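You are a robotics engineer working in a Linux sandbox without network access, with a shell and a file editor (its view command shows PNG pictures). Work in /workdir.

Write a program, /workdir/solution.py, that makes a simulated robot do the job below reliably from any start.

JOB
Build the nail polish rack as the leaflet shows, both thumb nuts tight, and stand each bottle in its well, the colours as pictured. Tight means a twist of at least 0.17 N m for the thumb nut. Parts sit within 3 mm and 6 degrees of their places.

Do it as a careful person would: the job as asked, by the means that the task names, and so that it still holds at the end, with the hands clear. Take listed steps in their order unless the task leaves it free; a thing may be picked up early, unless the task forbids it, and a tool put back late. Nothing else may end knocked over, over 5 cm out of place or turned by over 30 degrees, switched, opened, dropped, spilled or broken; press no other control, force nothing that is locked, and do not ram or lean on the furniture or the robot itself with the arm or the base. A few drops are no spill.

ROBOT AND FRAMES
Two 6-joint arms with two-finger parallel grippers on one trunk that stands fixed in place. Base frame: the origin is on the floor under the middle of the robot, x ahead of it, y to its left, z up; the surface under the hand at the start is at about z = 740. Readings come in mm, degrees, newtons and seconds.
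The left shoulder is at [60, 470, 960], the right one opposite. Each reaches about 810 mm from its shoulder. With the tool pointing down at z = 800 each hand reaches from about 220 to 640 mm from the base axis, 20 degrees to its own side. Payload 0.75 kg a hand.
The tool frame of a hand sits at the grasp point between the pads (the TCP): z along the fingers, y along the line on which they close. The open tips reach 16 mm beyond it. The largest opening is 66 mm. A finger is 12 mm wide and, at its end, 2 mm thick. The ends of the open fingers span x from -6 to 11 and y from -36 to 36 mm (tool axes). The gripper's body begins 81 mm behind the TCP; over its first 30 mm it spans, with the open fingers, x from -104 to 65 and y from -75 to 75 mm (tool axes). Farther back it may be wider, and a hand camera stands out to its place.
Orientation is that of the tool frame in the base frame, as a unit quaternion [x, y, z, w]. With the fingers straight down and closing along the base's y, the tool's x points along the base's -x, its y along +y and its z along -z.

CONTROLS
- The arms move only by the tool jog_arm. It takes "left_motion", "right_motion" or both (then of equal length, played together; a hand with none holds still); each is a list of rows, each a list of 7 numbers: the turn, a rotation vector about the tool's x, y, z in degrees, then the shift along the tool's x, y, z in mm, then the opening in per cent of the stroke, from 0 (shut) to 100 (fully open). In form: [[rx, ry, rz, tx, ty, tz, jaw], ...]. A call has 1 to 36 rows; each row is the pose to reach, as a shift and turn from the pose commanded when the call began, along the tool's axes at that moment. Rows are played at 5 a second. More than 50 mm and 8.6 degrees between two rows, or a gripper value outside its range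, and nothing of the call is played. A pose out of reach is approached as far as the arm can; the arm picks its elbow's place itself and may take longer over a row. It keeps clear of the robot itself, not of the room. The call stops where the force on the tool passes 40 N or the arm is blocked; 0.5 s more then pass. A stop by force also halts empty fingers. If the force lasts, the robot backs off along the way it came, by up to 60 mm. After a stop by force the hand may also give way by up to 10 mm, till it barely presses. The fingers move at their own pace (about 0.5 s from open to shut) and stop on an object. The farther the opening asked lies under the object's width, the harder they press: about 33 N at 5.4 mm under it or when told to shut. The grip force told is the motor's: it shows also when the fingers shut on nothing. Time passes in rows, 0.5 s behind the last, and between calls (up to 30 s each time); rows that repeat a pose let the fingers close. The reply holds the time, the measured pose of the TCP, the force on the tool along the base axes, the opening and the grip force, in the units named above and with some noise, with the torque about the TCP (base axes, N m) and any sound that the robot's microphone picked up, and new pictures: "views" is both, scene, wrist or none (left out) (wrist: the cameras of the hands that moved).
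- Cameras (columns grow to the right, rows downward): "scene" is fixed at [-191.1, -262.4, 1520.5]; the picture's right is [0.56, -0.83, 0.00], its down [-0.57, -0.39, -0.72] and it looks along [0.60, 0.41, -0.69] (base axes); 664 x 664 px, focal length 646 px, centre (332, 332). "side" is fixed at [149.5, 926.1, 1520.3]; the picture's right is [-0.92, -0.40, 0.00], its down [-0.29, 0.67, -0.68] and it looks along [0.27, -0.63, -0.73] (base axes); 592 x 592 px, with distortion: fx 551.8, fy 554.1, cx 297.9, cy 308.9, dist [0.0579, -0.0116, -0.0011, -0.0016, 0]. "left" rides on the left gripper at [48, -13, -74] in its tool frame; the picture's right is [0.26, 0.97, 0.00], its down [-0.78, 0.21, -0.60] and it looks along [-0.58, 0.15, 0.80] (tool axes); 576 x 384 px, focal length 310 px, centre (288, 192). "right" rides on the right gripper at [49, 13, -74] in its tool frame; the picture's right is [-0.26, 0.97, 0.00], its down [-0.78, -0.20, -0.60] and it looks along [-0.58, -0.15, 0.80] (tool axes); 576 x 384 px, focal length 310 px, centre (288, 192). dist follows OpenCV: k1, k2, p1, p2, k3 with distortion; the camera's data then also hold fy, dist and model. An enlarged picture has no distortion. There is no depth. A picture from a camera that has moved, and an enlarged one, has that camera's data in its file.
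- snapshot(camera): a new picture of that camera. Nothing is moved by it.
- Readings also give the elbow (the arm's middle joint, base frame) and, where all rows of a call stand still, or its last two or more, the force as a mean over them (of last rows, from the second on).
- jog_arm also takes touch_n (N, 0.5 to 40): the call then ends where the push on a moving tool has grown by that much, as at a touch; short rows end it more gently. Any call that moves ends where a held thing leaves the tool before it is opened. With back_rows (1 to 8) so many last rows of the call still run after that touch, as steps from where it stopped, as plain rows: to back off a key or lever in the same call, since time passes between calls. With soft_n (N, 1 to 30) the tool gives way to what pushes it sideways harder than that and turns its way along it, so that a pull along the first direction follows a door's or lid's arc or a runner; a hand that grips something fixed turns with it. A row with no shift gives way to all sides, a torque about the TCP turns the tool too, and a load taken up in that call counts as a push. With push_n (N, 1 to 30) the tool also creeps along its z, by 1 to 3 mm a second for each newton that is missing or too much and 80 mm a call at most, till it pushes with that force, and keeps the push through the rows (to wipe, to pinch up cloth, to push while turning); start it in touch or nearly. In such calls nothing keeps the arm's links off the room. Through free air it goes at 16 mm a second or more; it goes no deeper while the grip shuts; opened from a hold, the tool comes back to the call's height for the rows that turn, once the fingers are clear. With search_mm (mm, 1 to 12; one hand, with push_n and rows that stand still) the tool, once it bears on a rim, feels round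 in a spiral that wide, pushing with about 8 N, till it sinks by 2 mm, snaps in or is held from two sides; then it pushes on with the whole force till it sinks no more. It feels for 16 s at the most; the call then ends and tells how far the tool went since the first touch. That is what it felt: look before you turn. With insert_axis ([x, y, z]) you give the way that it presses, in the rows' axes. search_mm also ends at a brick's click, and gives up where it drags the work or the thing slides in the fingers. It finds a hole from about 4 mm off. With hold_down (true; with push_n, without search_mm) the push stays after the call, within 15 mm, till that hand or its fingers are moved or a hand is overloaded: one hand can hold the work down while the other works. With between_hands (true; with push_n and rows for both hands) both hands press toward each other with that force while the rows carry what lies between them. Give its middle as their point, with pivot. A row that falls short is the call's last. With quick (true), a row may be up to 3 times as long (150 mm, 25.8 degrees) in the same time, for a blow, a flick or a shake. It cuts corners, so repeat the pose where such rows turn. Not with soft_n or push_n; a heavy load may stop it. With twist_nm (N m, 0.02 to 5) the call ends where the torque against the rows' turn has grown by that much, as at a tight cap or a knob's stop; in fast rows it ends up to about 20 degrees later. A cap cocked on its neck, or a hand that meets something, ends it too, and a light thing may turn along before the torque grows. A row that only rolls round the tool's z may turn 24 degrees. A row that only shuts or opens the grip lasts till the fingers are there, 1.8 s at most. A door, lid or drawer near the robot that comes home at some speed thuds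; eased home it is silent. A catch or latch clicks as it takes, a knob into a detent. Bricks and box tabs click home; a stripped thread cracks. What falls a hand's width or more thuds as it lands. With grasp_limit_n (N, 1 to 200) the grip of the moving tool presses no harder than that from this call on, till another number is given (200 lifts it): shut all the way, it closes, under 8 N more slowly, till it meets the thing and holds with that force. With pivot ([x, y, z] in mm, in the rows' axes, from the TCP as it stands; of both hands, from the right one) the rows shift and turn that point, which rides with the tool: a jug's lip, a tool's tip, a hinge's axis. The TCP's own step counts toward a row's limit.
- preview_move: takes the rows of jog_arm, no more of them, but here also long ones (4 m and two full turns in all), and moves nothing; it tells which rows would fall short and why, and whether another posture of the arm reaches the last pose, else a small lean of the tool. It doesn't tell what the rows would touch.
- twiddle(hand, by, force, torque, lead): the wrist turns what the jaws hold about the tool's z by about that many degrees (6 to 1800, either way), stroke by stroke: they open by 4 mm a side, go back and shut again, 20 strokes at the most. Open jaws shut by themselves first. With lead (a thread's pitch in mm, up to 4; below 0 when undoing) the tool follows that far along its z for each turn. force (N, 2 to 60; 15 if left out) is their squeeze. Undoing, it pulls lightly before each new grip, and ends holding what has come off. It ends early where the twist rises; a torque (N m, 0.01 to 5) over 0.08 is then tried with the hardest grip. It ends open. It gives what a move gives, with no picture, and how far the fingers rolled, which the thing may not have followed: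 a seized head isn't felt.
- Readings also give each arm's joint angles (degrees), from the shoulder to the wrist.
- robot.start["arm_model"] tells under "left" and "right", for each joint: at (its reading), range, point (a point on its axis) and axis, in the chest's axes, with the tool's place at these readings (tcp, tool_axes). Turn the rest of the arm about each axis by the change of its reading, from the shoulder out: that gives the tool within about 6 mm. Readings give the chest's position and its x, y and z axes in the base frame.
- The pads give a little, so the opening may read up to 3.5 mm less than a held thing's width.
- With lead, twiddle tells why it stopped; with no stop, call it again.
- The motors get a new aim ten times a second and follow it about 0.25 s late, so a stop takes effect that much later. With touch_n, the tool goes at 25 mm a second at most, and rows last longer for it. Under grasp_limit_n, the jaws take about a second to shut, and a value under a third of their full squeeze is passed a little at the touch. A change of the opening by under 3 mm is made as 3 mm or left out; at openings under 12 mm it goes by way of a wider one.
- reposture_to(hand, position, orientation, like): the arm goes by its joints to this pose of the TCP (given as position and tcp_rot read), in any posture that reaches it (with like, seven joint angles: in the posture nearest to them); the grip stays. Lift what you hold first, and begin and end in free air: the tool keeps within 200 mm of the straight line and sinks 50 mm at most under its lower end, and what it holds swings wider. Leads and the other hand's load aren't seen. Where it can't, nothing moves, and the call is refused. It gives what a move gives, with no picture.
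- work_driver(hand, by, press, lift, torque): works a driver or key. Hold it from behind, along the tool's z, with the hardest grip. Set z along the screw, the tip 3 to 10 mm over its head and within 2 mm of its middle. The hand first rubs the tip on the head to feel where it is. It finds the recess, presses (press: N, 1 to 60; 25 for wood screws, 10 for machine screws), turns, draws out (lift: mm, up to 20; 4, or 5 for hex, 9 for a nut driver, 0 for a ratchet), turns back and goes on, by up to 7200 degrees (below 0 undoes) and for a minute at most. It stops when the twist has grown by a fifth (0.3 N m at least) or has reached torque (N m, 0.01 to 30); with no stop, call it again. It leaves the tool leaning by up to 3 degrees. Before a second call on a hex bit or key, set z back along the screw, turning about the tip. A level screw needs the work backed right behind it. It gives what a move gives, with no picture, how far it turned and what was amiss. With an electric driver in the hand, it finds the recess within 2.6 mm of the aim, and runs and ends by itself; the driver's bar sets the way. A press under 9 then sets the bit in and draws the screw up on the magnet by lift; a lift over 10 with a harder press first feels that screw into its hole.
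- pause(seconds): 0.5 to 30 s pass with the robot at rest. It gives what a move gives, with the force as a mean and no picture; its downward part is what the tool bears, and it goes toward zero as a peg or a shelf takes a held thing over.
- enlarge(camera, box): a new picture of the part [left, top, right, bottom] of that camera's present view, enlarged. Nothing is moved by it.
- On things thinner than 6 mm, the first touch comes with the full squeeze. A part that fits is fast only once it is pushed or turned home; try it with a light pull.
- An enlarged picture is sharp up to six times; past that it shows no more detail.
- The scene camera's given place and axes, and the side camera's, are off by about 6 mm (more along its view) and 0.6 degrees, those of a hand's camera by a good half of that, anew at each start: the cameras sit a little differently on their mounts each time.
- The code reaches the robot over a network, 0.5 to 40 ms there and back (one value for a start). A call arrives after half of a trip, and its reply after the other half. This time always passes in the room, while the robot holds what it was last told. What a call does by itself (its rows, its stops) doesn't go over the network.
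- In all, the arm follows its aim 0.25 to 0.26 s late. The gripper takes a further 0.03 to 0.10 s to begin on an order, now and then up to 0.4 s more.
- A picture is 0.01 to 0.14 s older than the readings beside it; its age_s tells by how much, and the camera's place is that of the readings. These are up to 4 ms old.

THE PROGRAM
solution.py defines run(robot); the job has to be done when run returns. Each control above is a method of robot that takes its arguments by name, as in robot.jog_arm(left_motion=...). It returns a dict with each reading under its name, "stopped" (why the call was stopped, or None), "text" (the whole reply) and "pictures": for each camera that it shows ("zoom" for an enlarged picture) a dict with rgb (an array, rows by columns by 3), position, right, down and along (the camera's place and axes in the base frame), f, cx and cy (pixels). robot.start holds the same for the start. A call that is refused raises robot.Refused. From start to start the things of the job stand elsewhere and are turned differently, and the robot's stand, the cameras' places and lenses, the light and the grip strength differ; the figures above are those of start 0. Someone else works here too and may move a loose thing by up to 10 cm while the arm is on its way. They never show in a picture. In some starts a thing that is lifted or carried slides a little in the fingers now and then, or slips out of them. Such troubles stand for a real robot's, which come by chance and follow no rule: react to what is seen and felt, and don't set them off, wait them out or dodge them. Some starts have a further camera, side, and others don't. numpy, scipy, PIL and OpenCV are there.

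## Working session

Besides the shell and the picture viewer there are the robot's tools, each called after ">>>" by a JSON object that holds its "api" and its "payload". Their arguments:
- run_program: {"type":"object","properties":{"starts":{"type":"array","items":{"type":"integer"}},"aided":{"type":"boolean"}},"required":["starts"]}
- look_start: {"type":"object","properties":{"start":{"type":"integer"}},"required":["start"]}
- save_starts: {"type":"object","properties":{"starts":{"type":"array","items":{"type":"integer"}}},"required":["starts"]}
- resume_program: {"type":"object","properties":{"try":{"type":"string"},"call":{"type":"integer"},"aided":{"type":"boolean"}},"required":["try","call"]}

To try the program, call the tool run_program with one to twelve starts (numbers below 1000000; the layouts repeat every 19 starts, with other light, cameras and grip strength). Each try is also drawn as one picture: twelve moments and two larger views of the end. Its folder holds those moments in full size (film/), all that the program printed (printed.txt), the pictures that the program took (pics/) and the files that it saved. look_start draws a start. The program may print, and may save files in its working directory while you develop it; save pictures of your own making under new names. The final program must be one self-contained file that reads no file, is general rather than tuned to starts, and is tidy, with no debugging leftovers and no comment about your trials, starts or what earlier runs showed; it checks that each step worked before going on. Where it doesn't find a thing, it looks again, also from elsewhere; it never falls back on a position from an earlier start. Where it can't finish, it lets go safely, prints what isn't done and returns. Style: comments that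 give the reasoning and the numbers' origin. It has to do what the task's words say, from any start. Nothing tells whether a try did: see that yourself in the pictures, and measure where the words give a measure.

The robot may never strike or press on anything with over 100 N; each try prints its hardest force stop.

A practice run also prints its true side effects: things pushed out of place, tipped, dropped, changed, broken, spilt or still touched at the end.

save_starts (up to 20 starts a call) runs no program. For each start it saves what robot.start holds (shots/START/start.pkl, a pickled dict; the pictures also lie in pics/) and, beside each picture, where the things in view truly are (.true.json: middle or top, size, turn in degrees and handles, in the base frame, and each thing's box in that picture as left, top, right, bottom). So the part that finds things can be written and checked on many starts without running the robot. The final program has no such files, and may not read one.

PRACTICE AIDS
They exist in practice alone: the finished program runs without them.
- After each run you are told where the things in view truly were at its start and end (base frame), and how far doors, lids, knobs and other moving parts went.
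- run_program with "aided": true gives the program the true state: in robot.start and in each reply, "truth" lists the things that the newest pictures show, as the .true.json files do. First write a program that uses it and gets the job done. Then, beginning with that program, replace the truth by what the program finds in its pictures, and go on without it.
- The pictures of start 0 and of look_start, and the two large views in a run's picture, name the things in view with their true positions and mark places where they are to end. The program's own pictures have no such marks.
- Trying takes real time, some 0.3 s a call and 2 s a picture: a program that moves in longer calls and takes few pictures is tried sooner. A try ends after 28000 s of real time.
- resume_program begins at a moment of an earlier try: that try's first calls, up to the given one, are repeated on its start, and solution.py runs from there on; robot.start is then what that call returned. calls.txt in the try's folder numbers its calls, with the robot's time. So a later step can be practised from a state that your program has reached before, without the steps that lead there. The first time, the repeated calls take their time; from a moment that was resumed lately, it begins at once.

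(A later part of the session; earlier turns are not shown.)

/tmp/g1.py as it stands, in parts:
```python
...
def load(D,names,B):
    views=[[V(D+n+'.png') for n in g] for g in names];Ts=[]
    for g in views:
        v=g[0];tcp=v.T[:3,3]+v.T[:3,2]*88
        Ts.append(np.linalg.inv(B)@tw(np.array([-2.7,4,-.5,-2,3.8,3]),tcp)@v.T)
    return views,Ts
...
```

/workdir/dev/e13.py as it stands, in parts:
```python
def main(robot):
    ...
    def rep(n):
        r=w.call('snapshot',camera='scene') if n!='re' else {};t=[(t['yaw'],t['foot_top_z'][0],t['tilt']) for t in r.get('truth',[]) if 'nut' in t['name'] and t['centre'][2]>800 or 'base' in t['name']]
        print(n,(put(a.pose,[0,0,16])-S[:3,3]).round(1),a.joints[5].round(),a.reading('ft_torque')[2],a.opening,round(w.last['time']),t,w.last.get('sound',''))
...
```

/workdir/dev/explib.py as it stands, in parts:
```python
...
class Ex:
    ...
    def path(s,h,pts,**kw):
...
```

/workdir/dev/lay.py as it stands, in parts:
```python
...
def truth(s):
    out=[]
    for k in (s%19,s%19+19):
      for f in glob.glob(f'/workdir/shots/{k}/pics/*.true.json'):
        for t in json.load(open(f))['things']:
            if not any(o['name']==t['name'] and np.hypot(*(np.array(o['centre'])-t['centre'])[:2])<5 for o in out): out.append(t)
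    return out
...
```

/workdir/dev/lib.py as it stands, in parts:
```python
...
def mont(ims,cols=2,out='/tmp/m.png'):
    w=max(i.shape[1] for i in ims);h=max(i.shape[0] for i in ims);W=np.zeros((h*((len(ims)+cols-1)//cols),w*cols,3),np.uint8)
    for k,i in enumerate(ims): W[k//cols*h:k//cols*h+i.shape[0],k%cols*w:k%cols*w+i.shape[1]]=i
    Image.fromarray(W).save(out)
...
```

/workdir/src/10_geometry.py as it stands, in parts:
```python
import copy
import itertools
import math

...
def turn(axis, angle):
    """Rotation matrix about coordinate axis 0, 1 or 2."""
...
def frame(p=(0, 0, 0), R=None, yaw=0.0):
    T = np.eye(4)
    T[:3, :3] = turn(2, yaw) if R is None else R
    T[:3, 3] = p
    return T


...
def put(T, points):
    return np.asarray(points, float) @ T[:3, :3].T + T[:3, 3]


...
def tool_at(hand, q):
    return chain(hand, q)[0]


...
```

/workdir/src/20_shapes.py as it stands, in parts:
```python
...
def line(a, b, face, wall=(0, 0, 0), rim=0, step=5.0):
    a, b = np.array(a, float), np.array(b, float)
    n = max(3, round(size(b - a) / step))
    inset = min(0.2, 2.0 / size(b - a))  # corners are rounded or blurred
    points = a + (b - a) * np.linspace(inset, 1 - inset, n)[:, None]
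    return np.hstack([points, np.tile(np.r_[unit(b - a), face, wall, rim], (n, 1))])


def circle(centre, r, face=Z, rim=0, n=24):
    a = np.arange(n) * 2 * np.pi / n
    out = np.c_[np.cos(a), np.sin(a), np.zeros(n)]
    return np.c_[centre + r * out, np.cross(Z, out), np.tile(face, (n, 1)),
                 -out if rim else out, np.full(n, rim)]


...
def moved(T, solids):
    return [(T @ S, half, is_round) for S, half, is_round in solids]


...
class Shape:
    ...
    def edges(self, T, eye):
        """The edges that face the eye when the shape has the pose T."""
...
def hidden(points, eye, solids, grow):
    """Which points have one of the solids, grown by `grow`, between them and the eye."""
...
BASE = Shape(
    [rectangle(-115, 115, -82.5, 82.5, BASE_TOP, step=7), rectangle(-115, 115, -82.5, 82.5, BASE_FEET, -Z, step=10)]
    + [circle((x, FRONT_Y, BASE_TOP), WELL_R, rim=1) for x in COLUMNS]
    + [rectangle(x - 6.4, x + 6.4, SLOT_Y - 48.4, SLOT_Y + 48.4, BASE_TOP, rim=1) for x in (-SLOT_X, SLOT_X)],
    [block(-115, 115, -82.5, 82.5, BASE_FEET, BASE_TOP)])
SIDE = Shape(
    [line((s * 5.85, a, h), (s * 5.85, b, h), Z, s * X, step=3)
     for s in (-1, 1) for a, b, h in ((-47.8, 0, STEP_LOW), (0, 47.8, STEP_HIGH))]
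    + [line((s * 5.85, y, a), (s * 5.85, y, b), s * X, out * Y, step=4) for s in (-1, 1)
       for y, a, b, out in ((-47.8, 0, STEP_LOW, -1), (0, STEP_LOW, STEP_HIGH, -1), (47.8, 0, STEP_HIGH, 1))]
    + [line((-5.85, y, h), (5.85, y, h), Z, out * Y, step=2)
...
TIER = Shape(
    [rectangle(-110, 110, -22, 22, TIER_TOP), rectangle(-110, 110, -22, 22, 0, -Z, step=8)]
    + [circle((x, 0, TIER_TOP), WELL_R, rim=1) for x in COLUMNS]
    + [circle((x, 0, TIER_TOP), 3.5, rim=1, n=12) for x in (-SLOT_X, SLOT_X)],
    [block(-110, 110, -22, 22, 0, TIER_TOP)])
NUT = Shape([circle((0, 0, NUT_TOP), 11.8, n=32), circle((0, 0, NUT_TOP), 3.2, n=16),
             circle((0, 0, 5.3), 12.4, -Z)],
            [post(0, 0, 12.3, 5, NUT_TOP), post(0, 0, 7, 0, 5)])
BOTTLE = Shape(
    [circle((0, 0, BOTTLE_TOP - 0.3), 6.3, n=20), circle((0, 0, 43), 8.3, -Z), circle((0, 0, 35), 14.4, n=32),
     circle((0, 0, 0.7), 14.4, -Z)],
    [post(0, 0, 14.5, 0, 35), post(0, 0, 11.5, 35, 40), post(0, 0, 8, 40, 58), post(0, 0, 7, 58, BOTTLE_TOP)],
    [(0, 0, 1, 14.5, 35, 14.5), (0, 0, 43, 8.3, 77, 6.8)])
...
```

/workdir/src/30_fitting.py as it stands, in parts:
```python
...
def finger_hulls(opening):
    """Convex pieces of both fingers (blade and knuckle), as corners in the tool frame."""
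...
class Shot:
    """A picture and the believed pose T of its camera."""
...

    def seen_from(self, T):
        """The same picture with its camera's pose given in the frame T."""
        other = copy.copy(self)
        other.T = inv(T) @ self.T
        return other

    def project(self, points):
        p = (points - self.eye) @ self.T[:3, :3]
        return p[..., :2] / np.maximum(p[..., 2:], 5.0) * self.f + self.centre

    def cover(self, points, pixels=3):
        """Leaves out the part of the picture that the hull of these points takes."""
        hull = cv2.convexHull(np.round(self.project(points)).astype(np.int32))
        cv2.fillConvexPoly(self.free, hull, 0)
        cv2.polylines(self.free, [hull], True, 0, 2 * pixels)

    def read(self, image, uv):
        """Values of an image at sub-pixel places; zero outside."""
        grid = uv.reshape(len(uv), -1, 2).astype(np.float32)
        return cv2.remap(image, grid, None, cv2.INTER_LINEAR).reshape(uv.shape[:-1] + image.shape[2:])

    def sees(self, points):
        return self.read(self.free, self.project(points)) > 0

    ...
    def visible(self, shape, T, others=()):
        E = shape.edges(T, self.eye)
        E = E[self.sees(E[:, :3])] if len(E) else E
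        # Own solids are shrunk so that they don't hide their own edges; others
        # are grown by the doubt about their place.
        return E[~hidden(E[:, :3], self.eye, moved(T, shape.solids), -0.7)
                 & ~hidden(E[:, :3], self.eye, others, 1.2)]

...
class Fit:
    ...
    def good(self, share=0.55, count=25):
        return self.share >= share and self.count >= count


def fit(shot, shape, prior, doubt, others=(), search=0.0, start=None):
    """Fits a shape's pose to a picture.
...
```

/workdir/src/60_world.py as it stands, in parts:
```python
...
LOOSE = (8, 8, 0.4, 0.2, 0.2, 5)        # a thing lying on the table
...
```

>>> {"api": "run_program", "payload": {"starts": [41,42,45,46,50,52], "aided": true}}

```text
start 41: the program ran to its end; ended at 69 s after 42 calls; force stops 0; side effects: none; picture: runs/025_start41/film.png
truly, at the start (base frame, mm): rack base middle [517.0, 83.0, 751.0], turned 93.0 degrees; stepped rack side middle [441.0, 339.0, 804.0], turned -83.0 degrees; rack tier middle [624.0, 585.0, 749.0], turned -159.0 degrees; stepped rack side middle [449.0, 274.0, 804.0], turned -83.0 degrees; rack tier middle [529.0, 413.0, 749.0], turned 174.0 degrees; red nail polish middle [337.0, -265.0, 779.0], turned -57.0 degrees; pink nail polish middle [483.0, -253.0, 779.0], turned -7.0 degrees; white nail polish middle [463.0, -192.0, 779.0], turned 44.0 degrees; orange nail polish middle [685.0, -181.0, 779.0], turned 119.0 degrees; yellow nail polish middle [654.0, 185.0, 779.0], turned 143.0 degrees; green nail polish middle [557.0, -285.0, 779.0], turned -150.0 degrees; blue nail polish middle [308.0, -19.0, 779.0], turned -49.0 degrees; purple nail polish middle [461.0, -128.0, 779.0], turned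 -85.0 degrees; black nail polish middle [647.0, 124.0, 779.0], turned -12.0 degrees; thumb nut middle [377.0, 198.0, 746.0], turned 7.0 degrees; thumb nut middle [285.0, 319.0, 746.0], turned 159.0 degrees
truly, at the end (base frame, mm): rack base middle [517.0, 83.0, 751.0], turned 93.0 degrees; stepped rack side middle [441.0, 339.0, 804.0], turned -83.0 degrees; rack tier middle [624.0, 585.0, 749.0], turned -159.0 degrees; stepped rack side middle [449.0, 274.0, 804.0], turned -83.0 degrees; rack tier middle [529.0, 413.0, 749.0], turned 174.0 degrees; red nail polish middle [337.0, -265.0, 779.0], turned -57.0 degrees; pink nail polish middle [483.0, -253.0, 779.0], turned -7.0 degrees; white nail polish middle [463.0, -192.0, 779.0], turned 44.0 degrees; orange nail polish middle [685.0, -181.0, 779.0], turned 119.0 degrees; yellow nail polish middle [654.0, 185.0, 779.0], turned 143.0 degrees; green nail polish middle [557.0, -285.0, 779.0], turned -150.0 degrees; blue nail polish middle [308.0, -19.0, 779.0], turned -49.0 degrees; purple nail polish middle [461.0, -128.0, 779.0], turned -85.0 degrees; black nail polish middle [647.0, 124.0, 779.0], turned -12.0 degrees; thumb nut middle [377.0, 198.0, 746.0], turned 7.0 degrees; thumb nut middle [285.0, 319.0, 746.0], turned 159.0 degrees
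left 5 [-0.19  0.04 -0.22  1.03 -0.56  2.28]
skip
right 4 [-0.86 -0.02  0.16  1.22  0.34 -3.07]
real 84 sim None calls 43

start 42: the program ran to its end; ended at 76 s after 44 calls; force stops 0; side effects: none; picture: runs/025_start42/film.png
truly, at the start (base frame, mm): rack base middle [523.0, -9.0, 751.0], turned -67.0 degrees; stepped rack side middle [581.0, 346.0, 804.0], turned -103.0 degrees; rack tier middle [632.0, 426.0, 749.0], turned 178.0 degrees; stepped rack side middle [565.0, 282.0, 804.0], turned -103.0 degrees; rack tier middle [518.0, 635.0, 749.0], turned -84.0 degrees; red nail polish middle [335.0, -51.0, 779.0], turned -117.0 degrees; pink nail polish middle [249.0, -224.0, 779.0], turned 75.0 degrees; white nail polish middle [341.0, 264.0, 779.0], turned 50.0 degrees; orange nail polish middle [320.0, 69.0, 779.0], turned 140.0 degrees; yellow nail polish middle [530.0, -214.0, 779.0], turned -92.0 degrees; green nail polish middle [440.0, -207.0, 779.0], turned 2.0 degrees; blue nail polish middle [655.0, -192.0, 779.0], turned -70.0 degrees; purple nail polish middle [262.0, 97.0, 779.0], turned 79.0 degrees; black nail polish middle [446.0, -357.0, 779.0], turned 74.0 degrees; thumb nut middle [449.0, 548.0, 746.0], turned 21.0 degrees; thumb nut middle [244.0, 201.0, 746.0], turned -158.0 degrees
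truly, at the end (base frame, mm): rack base middle [523.0, -9.0, 751.0], turned -67.0 degrees; stepped rack side middle [581.0, 346.0, 804.0], turned -103.0 degrees; rack tier middle [632.0, 426.0, 749.0], turned 178.0 degrees; stepped rack side middle [565.0, 282.0, 804.0], turned -103.0 degrees; rack tier middle [518.0, 635.0, 749.0], turned -84.0 degrees; red nail polish middle [335.0, -51.0, 779.0], turned -117.0 degrees; pink nail polish middle [249.0, -224.0, 779.0], turned 75.0 degrees; white nail polish middle [341.0, 264.0, 779.0], turned 50.0 degrees; orange nail polish middle [320.0, 69.0, 779.0], turned 140.0 degrees; yellow nail polish middle [530.0, -214.0, 779.0], turned -92.0 degrees; green nail polish middle [440.0, -207.0, 779.0], turned 2.0 degrees; blue nail polish middle [655.0, -192.0, 779.0], turned -70.0 degrees; purple nail polish middle [262.0, 97.0, 779.0], turned 79.0 degrees; black nail polish middle [446.0, -357.0, 779.0], turned 74.0 degrees; thumb nut middle [449.0, 548.0, 746.0], turned 21.0 degrees; thumb nut middle [244.0, 201.0, 746.0], turned -158.0 degrees
left 5 [-0.03  0.2   0.   -1.52 -2.54  1.19]
right 5 [-1.21  0.1   0.    1.13  1.34  1.32]
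real 85 sim None calls 45

start 45: the program ran to its end; ended at 76 s after 44 calls; force stops 0; side effects: none; picture: runs/025_start45/film.png
truly, at the start (base frame, mm): rack base middle [464.0, -63.0, 751.0], turned 176.0 degrees; stepped rack side middle [592.0, 248.0, 804.0], turned -97.0 degrees; rack tier middle [470.0, 325.0, 749.0], turned 0.0 degrees; stepped rack side middle [584.0, 183.0, 804.0], turned -97.0 degrees; rack tier middle [520.0, 481.0, 749.0], turned 69.0 degrees; red nail polish middle [643.0, 9.0, 779.0], turned -42.0 degrees; pink nail polish middle [633.0, -298.0, 779.0], turned 161.0 degrees; white nail polish middle [671.0, -210.0, 779.0], turned 31.0 degrees; orange nail polish middle [520.0, -428.0, 779.0], turned -145.0 degrees; yellow nail polish middle [691.0, -301.0, 779.0], turned -113.0 degrees; green nail polish middle [433.0, -366.0, 779.0], turned 93.0 degrees; blue nail polish middle [430.0, -209.0, 779.0], turned -81.0 degrees; purple nail polish middle [428.0, -289.0, 779.0], turned -174.0 degrees; black nail polish middle [602.0, -222.0, 779.0], turned -56.0 degrees; thumb nut middle [480.0, 128.0, 746.0], turned 20.0 degrees; thumb nut middle [297.0, 29.0, 746.0], turned 128.0 degrees
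truly, at the end (base frame, mm): rack base middle [464.0, -63.0, 751.0], turned 176.0 degrees; stepped rack side middle [592.0, 248.0, 804.0], turned -97.0 degrees; rack tier middle [470.0, 325.0, 749.0], turned 0.0 degrees; stepped rack side middle [584.0, 183.0, 804.0], turned -97.0 degrees; rack tier middle [520.0, 481.0, 749.0], turned 69.0 degrees; red nail polish middle [643.0, 9.0, 779.0], turned -42.0 degrees; pink nail polish middle [633.0, -298.0, 779.0], turned 161.0 degrees; white nail polish middle [671.0, -210.0, 779.0], turned 31.0 degrees; orange nail polish middle [520.0, -428.0, 779.0], turned -145.0 degrees; yellow nail polish middle [691.0, -301.0, 779.0], turned -113.0 degrees; green nail polish middle [433.0, -366.0, 779.0], turned 93.0 degrees; blue nail polish middle [430.0, -209.0, 779.0], turned -81.0 degrees; purple nail polish middle [428.0, -289.0, 779.0], turned -174.0 degrees; black nail polish middle [602.0, -222.0, 779.0], turned -56.0 degrees; thumb nut middle [480.0, 128.0, 746.0], turned 20.0 degrees; thumb nut middle [297.0, 29.0, 746.0], turned 128.0 degrees
left 5 [ 0.08  0.22  0.07 -4.05  1.26 -0.64]
right 5 [-1.3  -0.32  0.1   4.93 -0.44 -1.26]
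real 94 sim None calls 45

start 46: the program ran to its end; ended at 74 s after 44 calls; force stops 0; side effects: none; picture: runs/025_start46/film.png
truly, at the start (base frame, mm): rack base middle [444.0, 66.0, 751.0], turned -91.0 degrees; stepped rack side middle [624.0, 412.0, 804.0], turned -88.0 degrees; rack tier middle [419.0, 457.0, 749.0], turned 16.0 degrees; stepped rack side middle [626.0, 346.0, 804.0], turned -88.0 degrees; rack tier middle [543.0, 649.0, 749.0], turned -141.0 degrees; red nail polish middle [316.0, -286.0, 779.0], turned 175.0 degrees; pink nail polish middle [534.0, -95.0, 779.0], turned -27.0 degrees; white nail polish middle [612.0, 196.0, 779.0], turned -10.0 degrees; orange nail polish middle [661.0, -278.0, 779.0], turned 170.0 degrees; yellow nail polish middle [531.0, -192.0, 779.0], turned -29.0 degrees; green nail polish middle [465.0, -283.0, 779.0], turned 147.0 degrees; blue nail polish middle [620.0, 28.0, 779.0], turned 135.0 degrees; purple nail polish middle [649.0, -132.0, 779.0], turned -117.0 degrees; black nail polish middle [396.0, -212.0, 779.0], turned 2.0 degrees; thumb nut middle [380.0, 300.0, 746.0], turned 139.0 degrees; thumb nut middle [475.0, 298.0, 746.0], turned 35.0 degrees
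truly, at the end (base frame, mm): rack base middle [444.0, 66.0, 751.0], turned -91.0 degrees; stepped rack side middle [624.0, 412.0, 804.0], turned -88.0 degrees; rack tier middle [419.0, 457.0, 749.0], turned 16.0 degrees; stepped rack side middle [626.0, 346.0, 804.0], turned -88.0 degrees; rack tier middle [543.0, 649.0, 749.0], turned -141.0 degrees; red nail polish middle [316.0, -286.0, 779.0], turned 175.0 degrees; pink nail polish middle [534.0, -95.0, 779.0], turned -27.0 degrees; white nail polish middle [612.0, 196.0, 779.0], turned -10.0 degrees; orange nail polish middle [661.0, -278.0, 779.0], turned 170.0 degrees; yellow nail polish middle [531.0, -192.0, 779.0], turned -29.0 degrees; green nail polish middle [465.0, -283.0, 779.0], turned 147.0 degrees; blue nail polish middle [620.0, 28.0, 779.0], turned 135.0 degrees; purple nail polish middle [649.0, -132.0, 779.0], turned -117.0 degrees; black nail polish middle [396.0, -212.0, 779.0], turned 2.0 degrees; thumb nut middle [380.0, 300.0, 746.0], turned 139.0 degrees; thumb nut middle [475.0, 298.0, 746.0], turned 35.0 degrees
left 5 [-0.04  0.2  -0.27 -1.37  1.5   0.31]
right 5 [ 0.36  0.27 -0.29  0.07 -0.25  0.21]
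real 88 sim None calls 45

start 50: the program ran to its end; ended at 74 s after 44 calls; force stops 0; side effects: none; picture: runs/025_start50/film.png
truly, at the start (base frame, mm): rack base middle [344.0, 20.0, 751.0], turned -121.0 degrees; stepped rack side middle [410.0, 286.0, 804.0], turned -88.0 degrees; rack tier middle [301.0, 361.0, 749.0], turned 6.0 degrees; stepped rack side middle [413.0, 220.0, 804.0], turned -88.0 degrees; rack tier middle [352.0, 505.0, 749.0], turned 139.0 degrees; red nail polish middle [241.0, -311.0, 779.0], turned -41.0 degrees; pink nail polish middle [486.0, -402.0, 779.0], turned -57.0 degrees; white nail polish middle [392.0, -237.0, 779.0], turned 24.0 degrees; orange nail polish middle [238.0, -208.0, 779.0], turned -34.0 degrees; yellow nail polish middle [283.0, -436.0, 779.0], turned -107.0 degrees; green nail polish middle [342.0, -166.0, 779.0], turned -41.0 degrees; blue nail polish middle [457.0, -311.0, 779.0], turned 14.0 degrees; purple nail polish middle [683.0, -292.0, 779.0], turned 46.0 degrees; black nail polish middle [467.0, -153.0, 779.0], turned 174.0 degrees; thumb nut middle [521.0, 96.0, 746.0], turned -83.0 degrees; thumb nut middle [568.0, 246.0, 746.0], turned 145.0 degrees
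truly, at the end (base frame, mm): rack base middle [344.0, 20.0, 751.0], turned -121.0 degrees; stepped rack side middle [410.0, 286.0, 804.0], turned -88.0 degrees; rack tier middle [301.0, 361.0, 749.0], turned 6.0 degrees; stepped rack side middle [413.0, 220.0, 804.0], turned -88.0 degrees; rack tier middle [352.0, 505.0, 749.0], turned 139.0 degrees; red nail polish middle [241.0, -311.0, 779.0], turned -41.0 degrees; pink nail polish middle [486.0, -402.0, 779.0], turned -57.0 degrees; white nail polish middle [392.0, -237.0, 779.0], turned 24.0 degrees; orange nail polish middle [238.0, -208.0, 779.0], turned -34.0 degrees; yellow nail polish middle [283.0, -436.0, 779.0], turned -107.0 degrees; green nail polish middle [342.0, -166.0, 779.0], turned -41.0 degrees; blue nail polish middle [457.0, -311.0, 779.0], turned 14.0 degrees; purple nail polish middle [683.0, -292.0, 779.0], turned 46.0 degrees; black nail polish middle [467.0, -153.0, 779.0], turned 174.0 degrees; thumb nut middle [521.0, 96.0, 746.0], turned -83.0 degrees; thumb nut middle [568.0, 246.0, 746.0], turned 145.0 degrees
left 5 [-0.08 -0.11  0.08 -0.52  1.73  1.49]
right 5 [-0.57 -0.29 -0.07  2.39  0.37  1.58]
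real 92 sim None calls 45

start 52: the program ran to its end; ended at 70 s after 42 calls; force stops 0; side effects: none; picture: runs/025_start52/film.png
truly, at the start (base frame, mm): rack base middle [580.0, -22.0, 751.0], turned 92.0 degrees; stepped rack side middle [621.0, 215.0, 804.0], turned -86.0 degrees; rack tier middle [493.0, 305.0, 749.0], turned 8.0 degrees; stepped rack side middle [625.0, 149.0, 804.0], turned -86.0 degrees; rack tier middle [362.0, 112.0, 749.0], turned -73.0 degrees; red nail polish middle [439.0, -254.0, 779.0], turned -37.0 degrees; pink nail polish middle [463.0, -365.0, 779.0], turned -174.0 degrees; white nail polish middle [548.0, -356.0, 779.0], turned -168.0 degrees; orange nail polish middle [470.0, -497.0, 779.0], turned -166.0 degrees; yellow nail polish middle [318.0, -51.0, 779.0], turned 81.0 degrees; green nail polish middle [339.0, -200.0, 779.0], turned -111.0 degrees; blue nail polish middle [609.0, -374.0, 779.0], turned 164.0 degrees; purple nail polish middle [289.0, -327.0, 779.0], turned -27.0 degrees; black nail polish middle [641.0, -238.0, 779.0], turned 59.0 degrees; thumb nut middle [454.0, 89.0, 746.0], turned -38.0 degrees; thumb nut middle [422.0, -36.0, 746.0], turned -55.0 degrees
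truly, at the end (base frame, mm): rack base middle [580.0, -22.0, 751.0], turned 92.0 degrees; stepped rack side middle [621.0, 215.0, 804.0], turned -86.0 degrees; rack tier middle [493.0, 305.0, 749.0], turned 8.0 degrees; stepped rack side middle [625.0, 149.0, 804.0], turned -86.0 degrees; rack tier middle [362.0, 112.0, 749.0], turned -73.0 degrees; red nail polish middle [439.0, -254.0, 779.0], turned -37.0 degrees; pink nail polish middle [463.0, -365.0, 779.0], turned -174.0 degrees; white nail polish middle [548.0, -356.0, 779.0], turned -168.0 degrees; orange nail polish middle [470.0, -497.0, 779.0], turned -166.0 degrees; yellow nail polish middle [318.0, -51.0, 779.0], turned 81.0 degrees; green nail polish middle [339.0, -200.0, 779.0], turned -111.0 degrees; blue nail polish middle [609.0, -374.0, 779.0], turned 164.0 degrees; purple nail polish middle [289.0, -327.0, 779.0], turned -27.0 degrees; black nail polish middle [641.0, -238.0, 779.0], turned 59.0 degrees; thumb nut middle [454.0, 89.0, 746.0], turned -38.0 degrees; thumb nut middle [422.0, -36.0, 746.0], turned -55.0 degrees
skip
left 4 [ 0.13  0.02  0.47 -3.31  2.02 -1.68]
right 5 [ 0.7  -0.09  0.25 -0.31 -0.41  2.09]
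real 79 sim None calls 43
```

```bash
cd /workdir; cat >> dev/lib.py <<'EOF'
def survey(run,cal=True):
    D=pickle.load(open(f'/workdir/runs/{run}/survey.pkl','rb'));out=[]
    for d in D['data']:
        off,m,g=D['arms'][d['hand']];tool=tool_at(d['hand'],d['joints']+off*cal)
        s=Shot(d['pic'],tool@(m if cal else g));s.tool=tool;s.tag=d['tag'];s.hand=d['hand'];s.truth=d['truth']
        for h in finger_hulls(d['opening']): s.cover(put(tool,h),2)
        out.append(s)
    return out,D
EOF
cat > /tmp/a.py <<'EOF'
exec(open('dev/lib.py').read())
sh,D=survey('025_start52')
mont([cv2.resize(s.rgb[::-1,::-1],None,fx=.8,fy=.8,interpolation=cv2.INTER_AREA) for s in sh[:12]],4)
EOF
python3 /tmp/a.py
```

```text
(no output)
```

View /tmp/m.png

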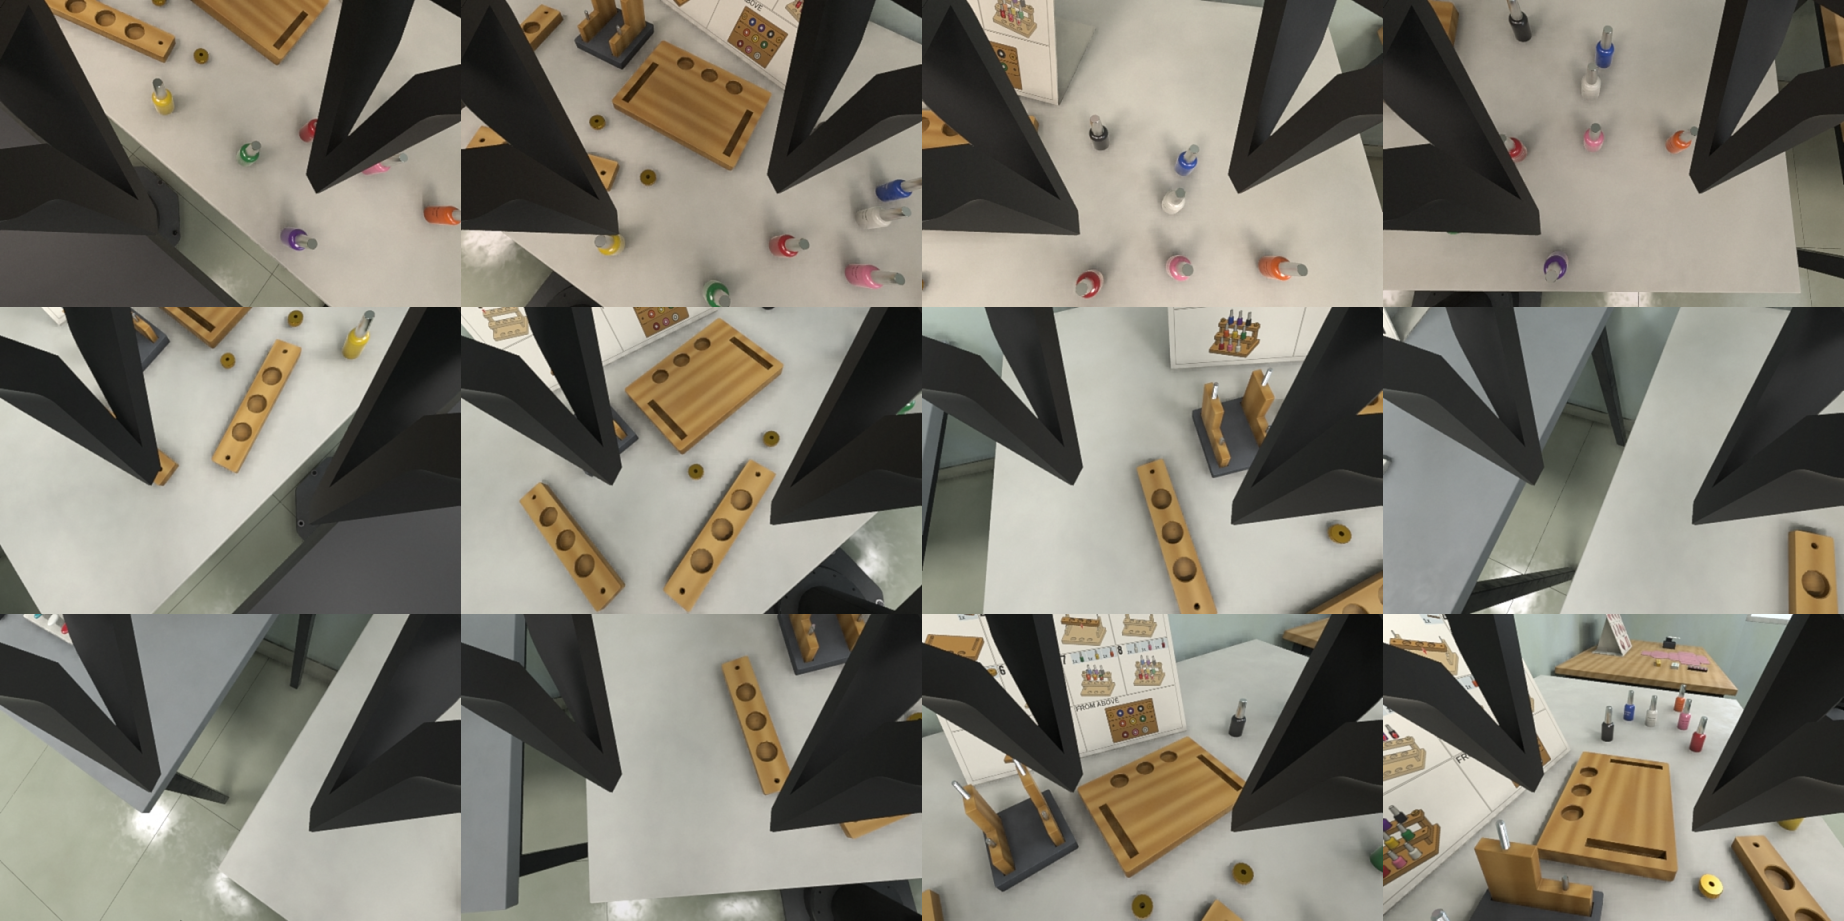

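```bash
cd /workdir; cat > /tmp/a.py <<'EOF'
exec(open('dev/lib.py').read())
xs=np.arange(860,140,-2.);ys=np.arange(820,-620,-2.)
G=np.stack(np.meshgrid(xs,ys,indexing='ij'),-1)
ims=[]
for r in (41,42,45,46,50,52):
    sh,D=survey(f'025_start{r}')
    P=np.dstack([G,np.full(G.shape[:2],740.)]);acc=0;W=0
    for s in sh:
        if s.tag!='survey': continue
        px=s.fine[::3,::3][s.free[::3,::3]>0];px=px[(px.max(1)<1.3*px.min(1))&(px[:,1]>np.percentile(px[:,1],50))];white=np.median(px,0)
        uv=s.project(P);d=P-s.eye;w=s.read(s.free,uv)*(np.abs(d[...,2])/np.linalg.norm(d,axis=2))**12
        acc=acc+s.read(s.fine/white*190,uv)*w[...,None];W=W+w
    ims.append(np.clip(acc/(W[...,None]+1e-9),0,255).astype(np.uint8))
mont(ims,2)
EOF
time python3 /tmp/a.py
```

```text
real	0m3.521s
user	0m3.727s
sys	0m0.192s
```

View /tmp/m.png

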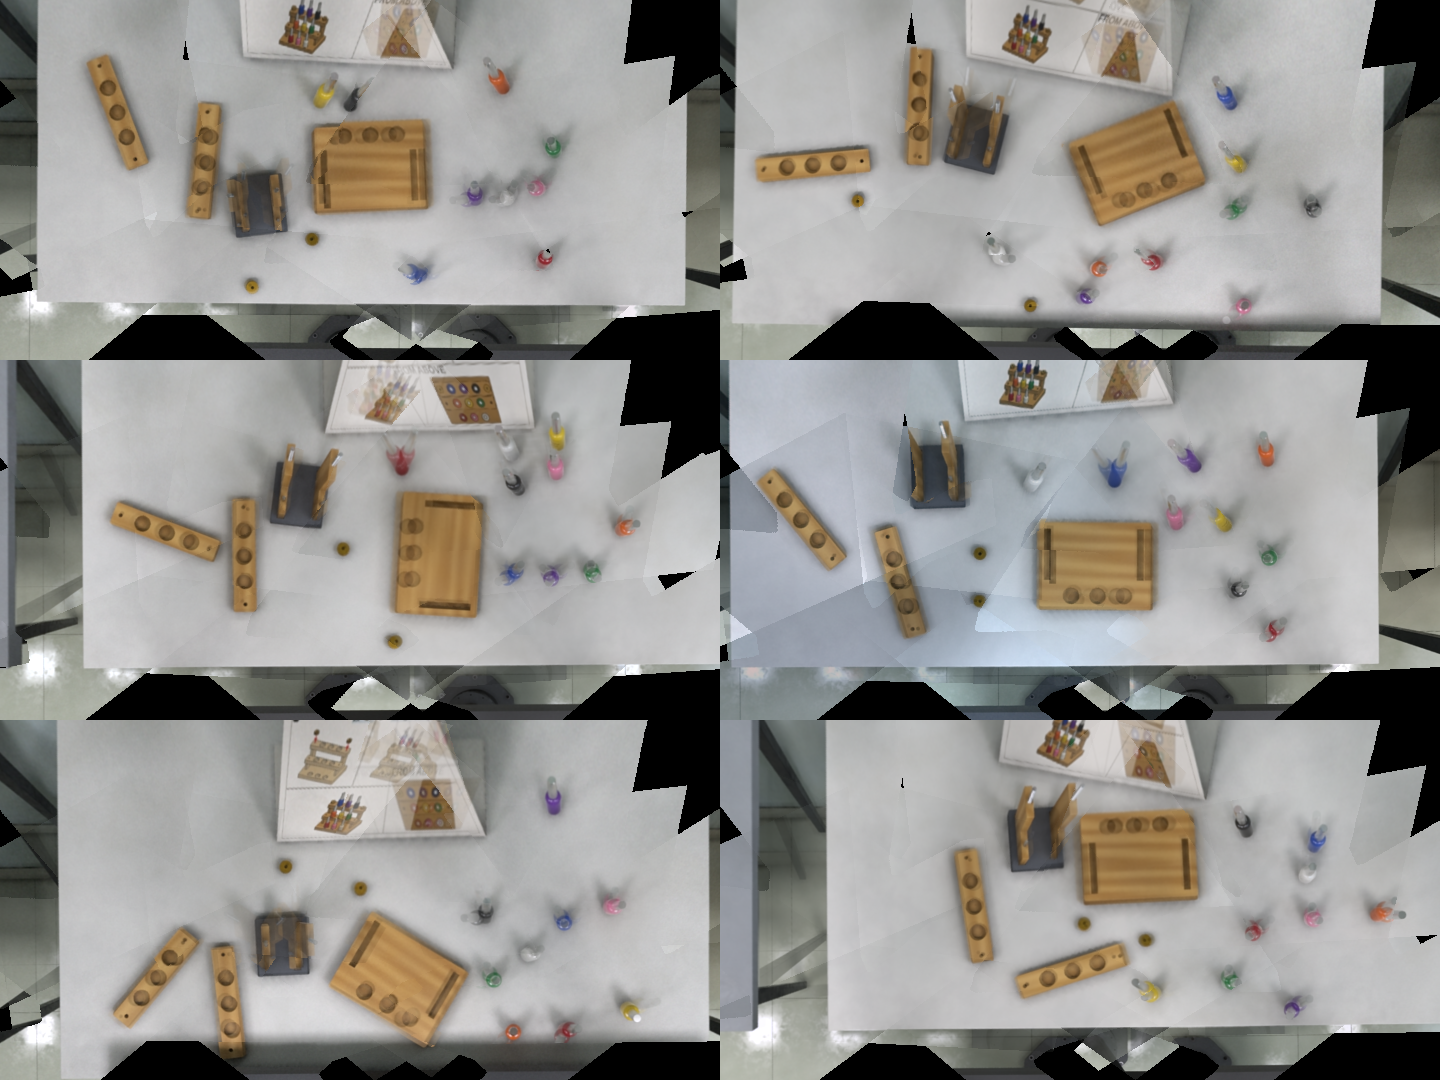

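```bash
cd /workdir; cat > /tmp/a.py <<'EOF'
exec(open('dev/lib.py').read())
# leaflet: plane sweep on start 50 (foot line roughly known from the mosaic)
def leaf(run,x0,y0,yaw):
    sh,D=survey(run);res=[]
    def view(p,us,vs):
        T=frame((p[0],y0,740),turn(2,p[1])@turn(1,p[2]))
        P=put(T,np.stack([0*us[None,:]*vs[:,None],us[None,:]+0*vs[:,None],vs[:,None]+0*us[None,:]],-1))
        out=[]
        for s in sh:
            uv=s.project(P);m=s.read(s.free,uv)>0
            if m.mean()>.1: out.append((s.read(s.fine,uv),m))
        return out
    def cost(p):
        V=view(p,np.arange(190,-190,-2.),np.arange(260,10,-2.));g=[(cv2.GaussianBlur(v[...,2],(0,0),1.5)-cv2.GaussianBlur(v[...,2],(0,0),6),cv2.erode(m.astype(np.uint8),np.ones((13,13)))>0) for v,m in V]
        n=sum(m*1 for _,m in g);mean=sum(a*m for a,m in g)/np.maximum(n,1);k=n>1
        return sum((((a-mean)*m*k)**2).sum() for a,m in g)/sum(((a*m*k)**2).sum() for a,m in g)
    from scipy.optimize import minimize
    p=min(([x0,yaw,l] for l in range(10,40,3)),key=cost);r=minimize(cost,p,method='Nelder-Mead',options=dict(initial_simplex=np.array(p)+np.r_[[[0,0,0]],np.diag([4,1,2])],maxfev=70));print(r.x,r.fun)
    V=view(r.x,np.arange(260,-260,-1.),np.arange(520,-30,-1.));return np.clip(sum(v*m[...,None] for v,m in V)/np.maximum(sum(m*1 for v,m in V),1)[...,None],0,255).astype(np.uint8)
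mont([leaf('025_start50',620,55,1),leaf('025_start45',720,-38,1),leaf('025_start42',700,125,-9)],3)
EOF
time python3 /tmp/a.py
```

```text
[617.5    1.74  30.31] 0.02374606572621585
[713.49   1.22  30.3 ] 0.03731213511249692
[700.85 -11.11  30.17] 0.016034075777736894
real	0m7.849s
user	0m7.910s
sys	0m0.245s
```

View /tmp/m.png

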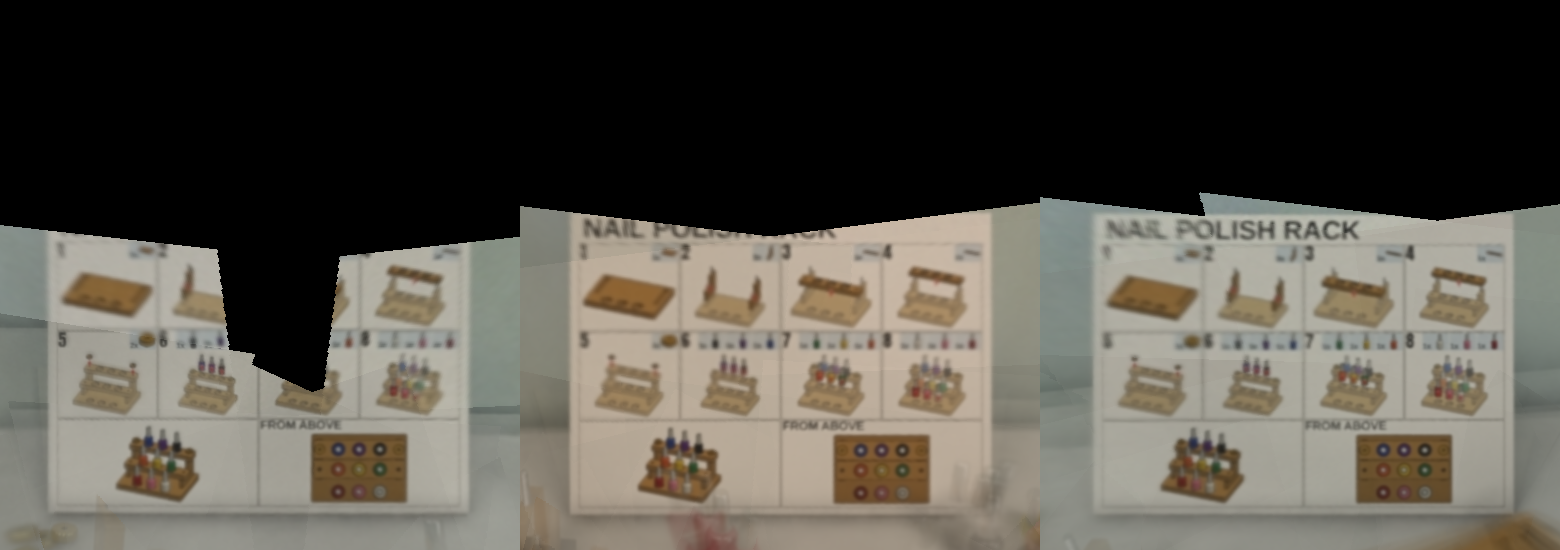

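```bash
cd /workdir; python3 - <<'EOF'
p='src/30_fitting.py';s=open(p).read()
s=s.replace('''    def seen_from(self, T):''','''    @functools.cached_property
    def tones(self):
        """Logarithms of the colours against the table's, which is the commonest light grey."""
        pixels = self.fine[::3, ::3][self.free[::3, ::3] > 0] + 1
        greyness = pixels.max(1) / pixels.min(1)
        grey = pixels[greyness <= max(1.35, np.percentile(greyness, 10))]
        table = np.median(grey[grey[:, 1] >= np.median(grey[:, 1])], 0)
        return np.log(self.fine / table + 0.03).astype(np.float32)

    def seen_from(self, T):''')
open(p,'w').write(s)
p='src/10_geometry.py';s=open(p).read()
s=s.replace("import copy\n","import copy\nimport functools\n")
open(p,'w').write(s)
EOF
cat > /tmp/a.py <<'EOF'
exec(open('dev/lib.py').read());sys.path.insert(0,'dev');from lay import truth
from collections import defaultdict
C=defaultdict(list)
SH={'rack base':BASE,'stepped rack side':SIDE,'rack tier':TIER,'thumb nut':NUT}
for r in (41,42,45,46,50,52):
    sh,D=survey(f'025_start{r}');tr=truth(r)
    th=[(t['name'],SH.get(t['name'],BOTTLE),frame((*t['centre'][:2],t['foot_top_z'][0]),yaw=t['yaw'])) for t in tr]
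    for n,S,T in th:
        oth=[x for m,S2,T2 in th if T2 is not T for x in moved(T2,S2.solids)];v=[]
        for s in sh:
            if len(s.visible(S,T,oth))<.6*len(S.edges(T,s.eye)): continue
            f=fit(s,S,T,LOOSE,oth,12)
            if not f.good(.6,20): v.append(None);continue
            if S is BOTTLE:
                P=put(f.T,np.vstack([circle((0,0,z),r_,n=16)[:,:3] for z,r_ in((38.5,12.2),(40.3,10),(30,14.7),(20,14.7),(10,14.7))]))
                P=P[~hidden(P,s.eye,moved(f.T,BOTTLE.solids),-.3)&~hidden(P,s.eye,oth,2)&s.sees(P)]
            else: P=put(f.T,{BASE:circle((0,20,22),30),TIER:line((-100,18,18),(100,18,18),Z),NUT:circle((0,0,13),7.5),SIDE:circle((0,24,88),4)}[S][:,:3]);P=P[s.sees(P)]
            if len(P)<4: continue
            c=np.median(s.read(s.tones,s.project(P)),0);C[n].append([c[0]-c[1],c[2]-c[1],c.max(),f.share])
for n,v in C.items(): v=np.array(v);print(f'{n:20}',len(v),np.median(v,0),np.percentile(v,3,0),np.percentile(v,97,0))
EOF
time python3 /tmp/a.py
```

```text
rack base            76 [ 0.26 -0.5  -0.12  0.99] [ 0.22 -0.52 -0.27  0.95] [ 0.27 -0.42  0.04  1.  ]
stepped rack side    63 [ 0.16 -0.28 -0.24  0.79] [ 0.06 -0.38 -0.45  0.67] [ 0.23 -0.13 -0.08  0.93]
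rack tier            49 [ 0.23 -0.46 -0.11  0.98] [ 0.16 -0.53 -0.29  0.9 ] [ 0.27 -0.25  0.08  1.  ]
red nail polish      26 [ 0.52  0.02 -0.31  0.82] [ 0.26 -0.   -0.42  0.75] [ 0.7   0.08 -0.22  0.9 ]
pink nail polish     29 [ 0.32  0.14 -0.1   0.87] [ 0.23  0.07 -0.26  0.78] [ 0.38  0.17 -0.04  0.93]
white nail polish    30 [ 0.   -0.01 -0.1   0.84] [-0.03 -0.02 -0.2   0.77] [0.01 0.05 0.05 0.91]
orange nail polish   28 [ 0.45 -0.23 -0.13  0.84] [ 0.32 -0.36 -0.25  0.7 ] [ 0.55 -0.11 -0.06  0.93]
yellow nail polish   31 [ 0.1  -0.61 -0.13  0.86] [ 0.06 -0.8  -0.25  0.78] [ 0.12 -0.33 -0.    0.92]
green nail polish    31 [-0.35 -0.24 -0.43  0.82] [-0.51 -0.33 -0.6   0.67] [-0.14 -0.12 -0.3   0.92]
blue nail polish     38 [-0.16  0.38 -0.29  0.84] [-0.29  0.25 -0.45  0.73] [-0.05  0.5  -0.17  0.9 ]
purple nail polish   25 [ 0.18  0.39 -0.34  0.85] [ 0.07  0.18 -0.55  0.76] [ 0.3   0.58 -0.23  0.94]
black nail polish    43 [-0.   -0.   -0.82  0.81] [-0.03 -0.03 -1.15  0.71] [ 0.02  0.04 -0.5   0.92]
thumb nut            82 [ 0.2  -1.02 -0.47  0.88] [ 0.12 -1.15 -0.72  0.75] [ 0.26 -0.46  0.27  1.  ]
real	0m33.537s
user	0m33.412s
sys	0m0.472s
```

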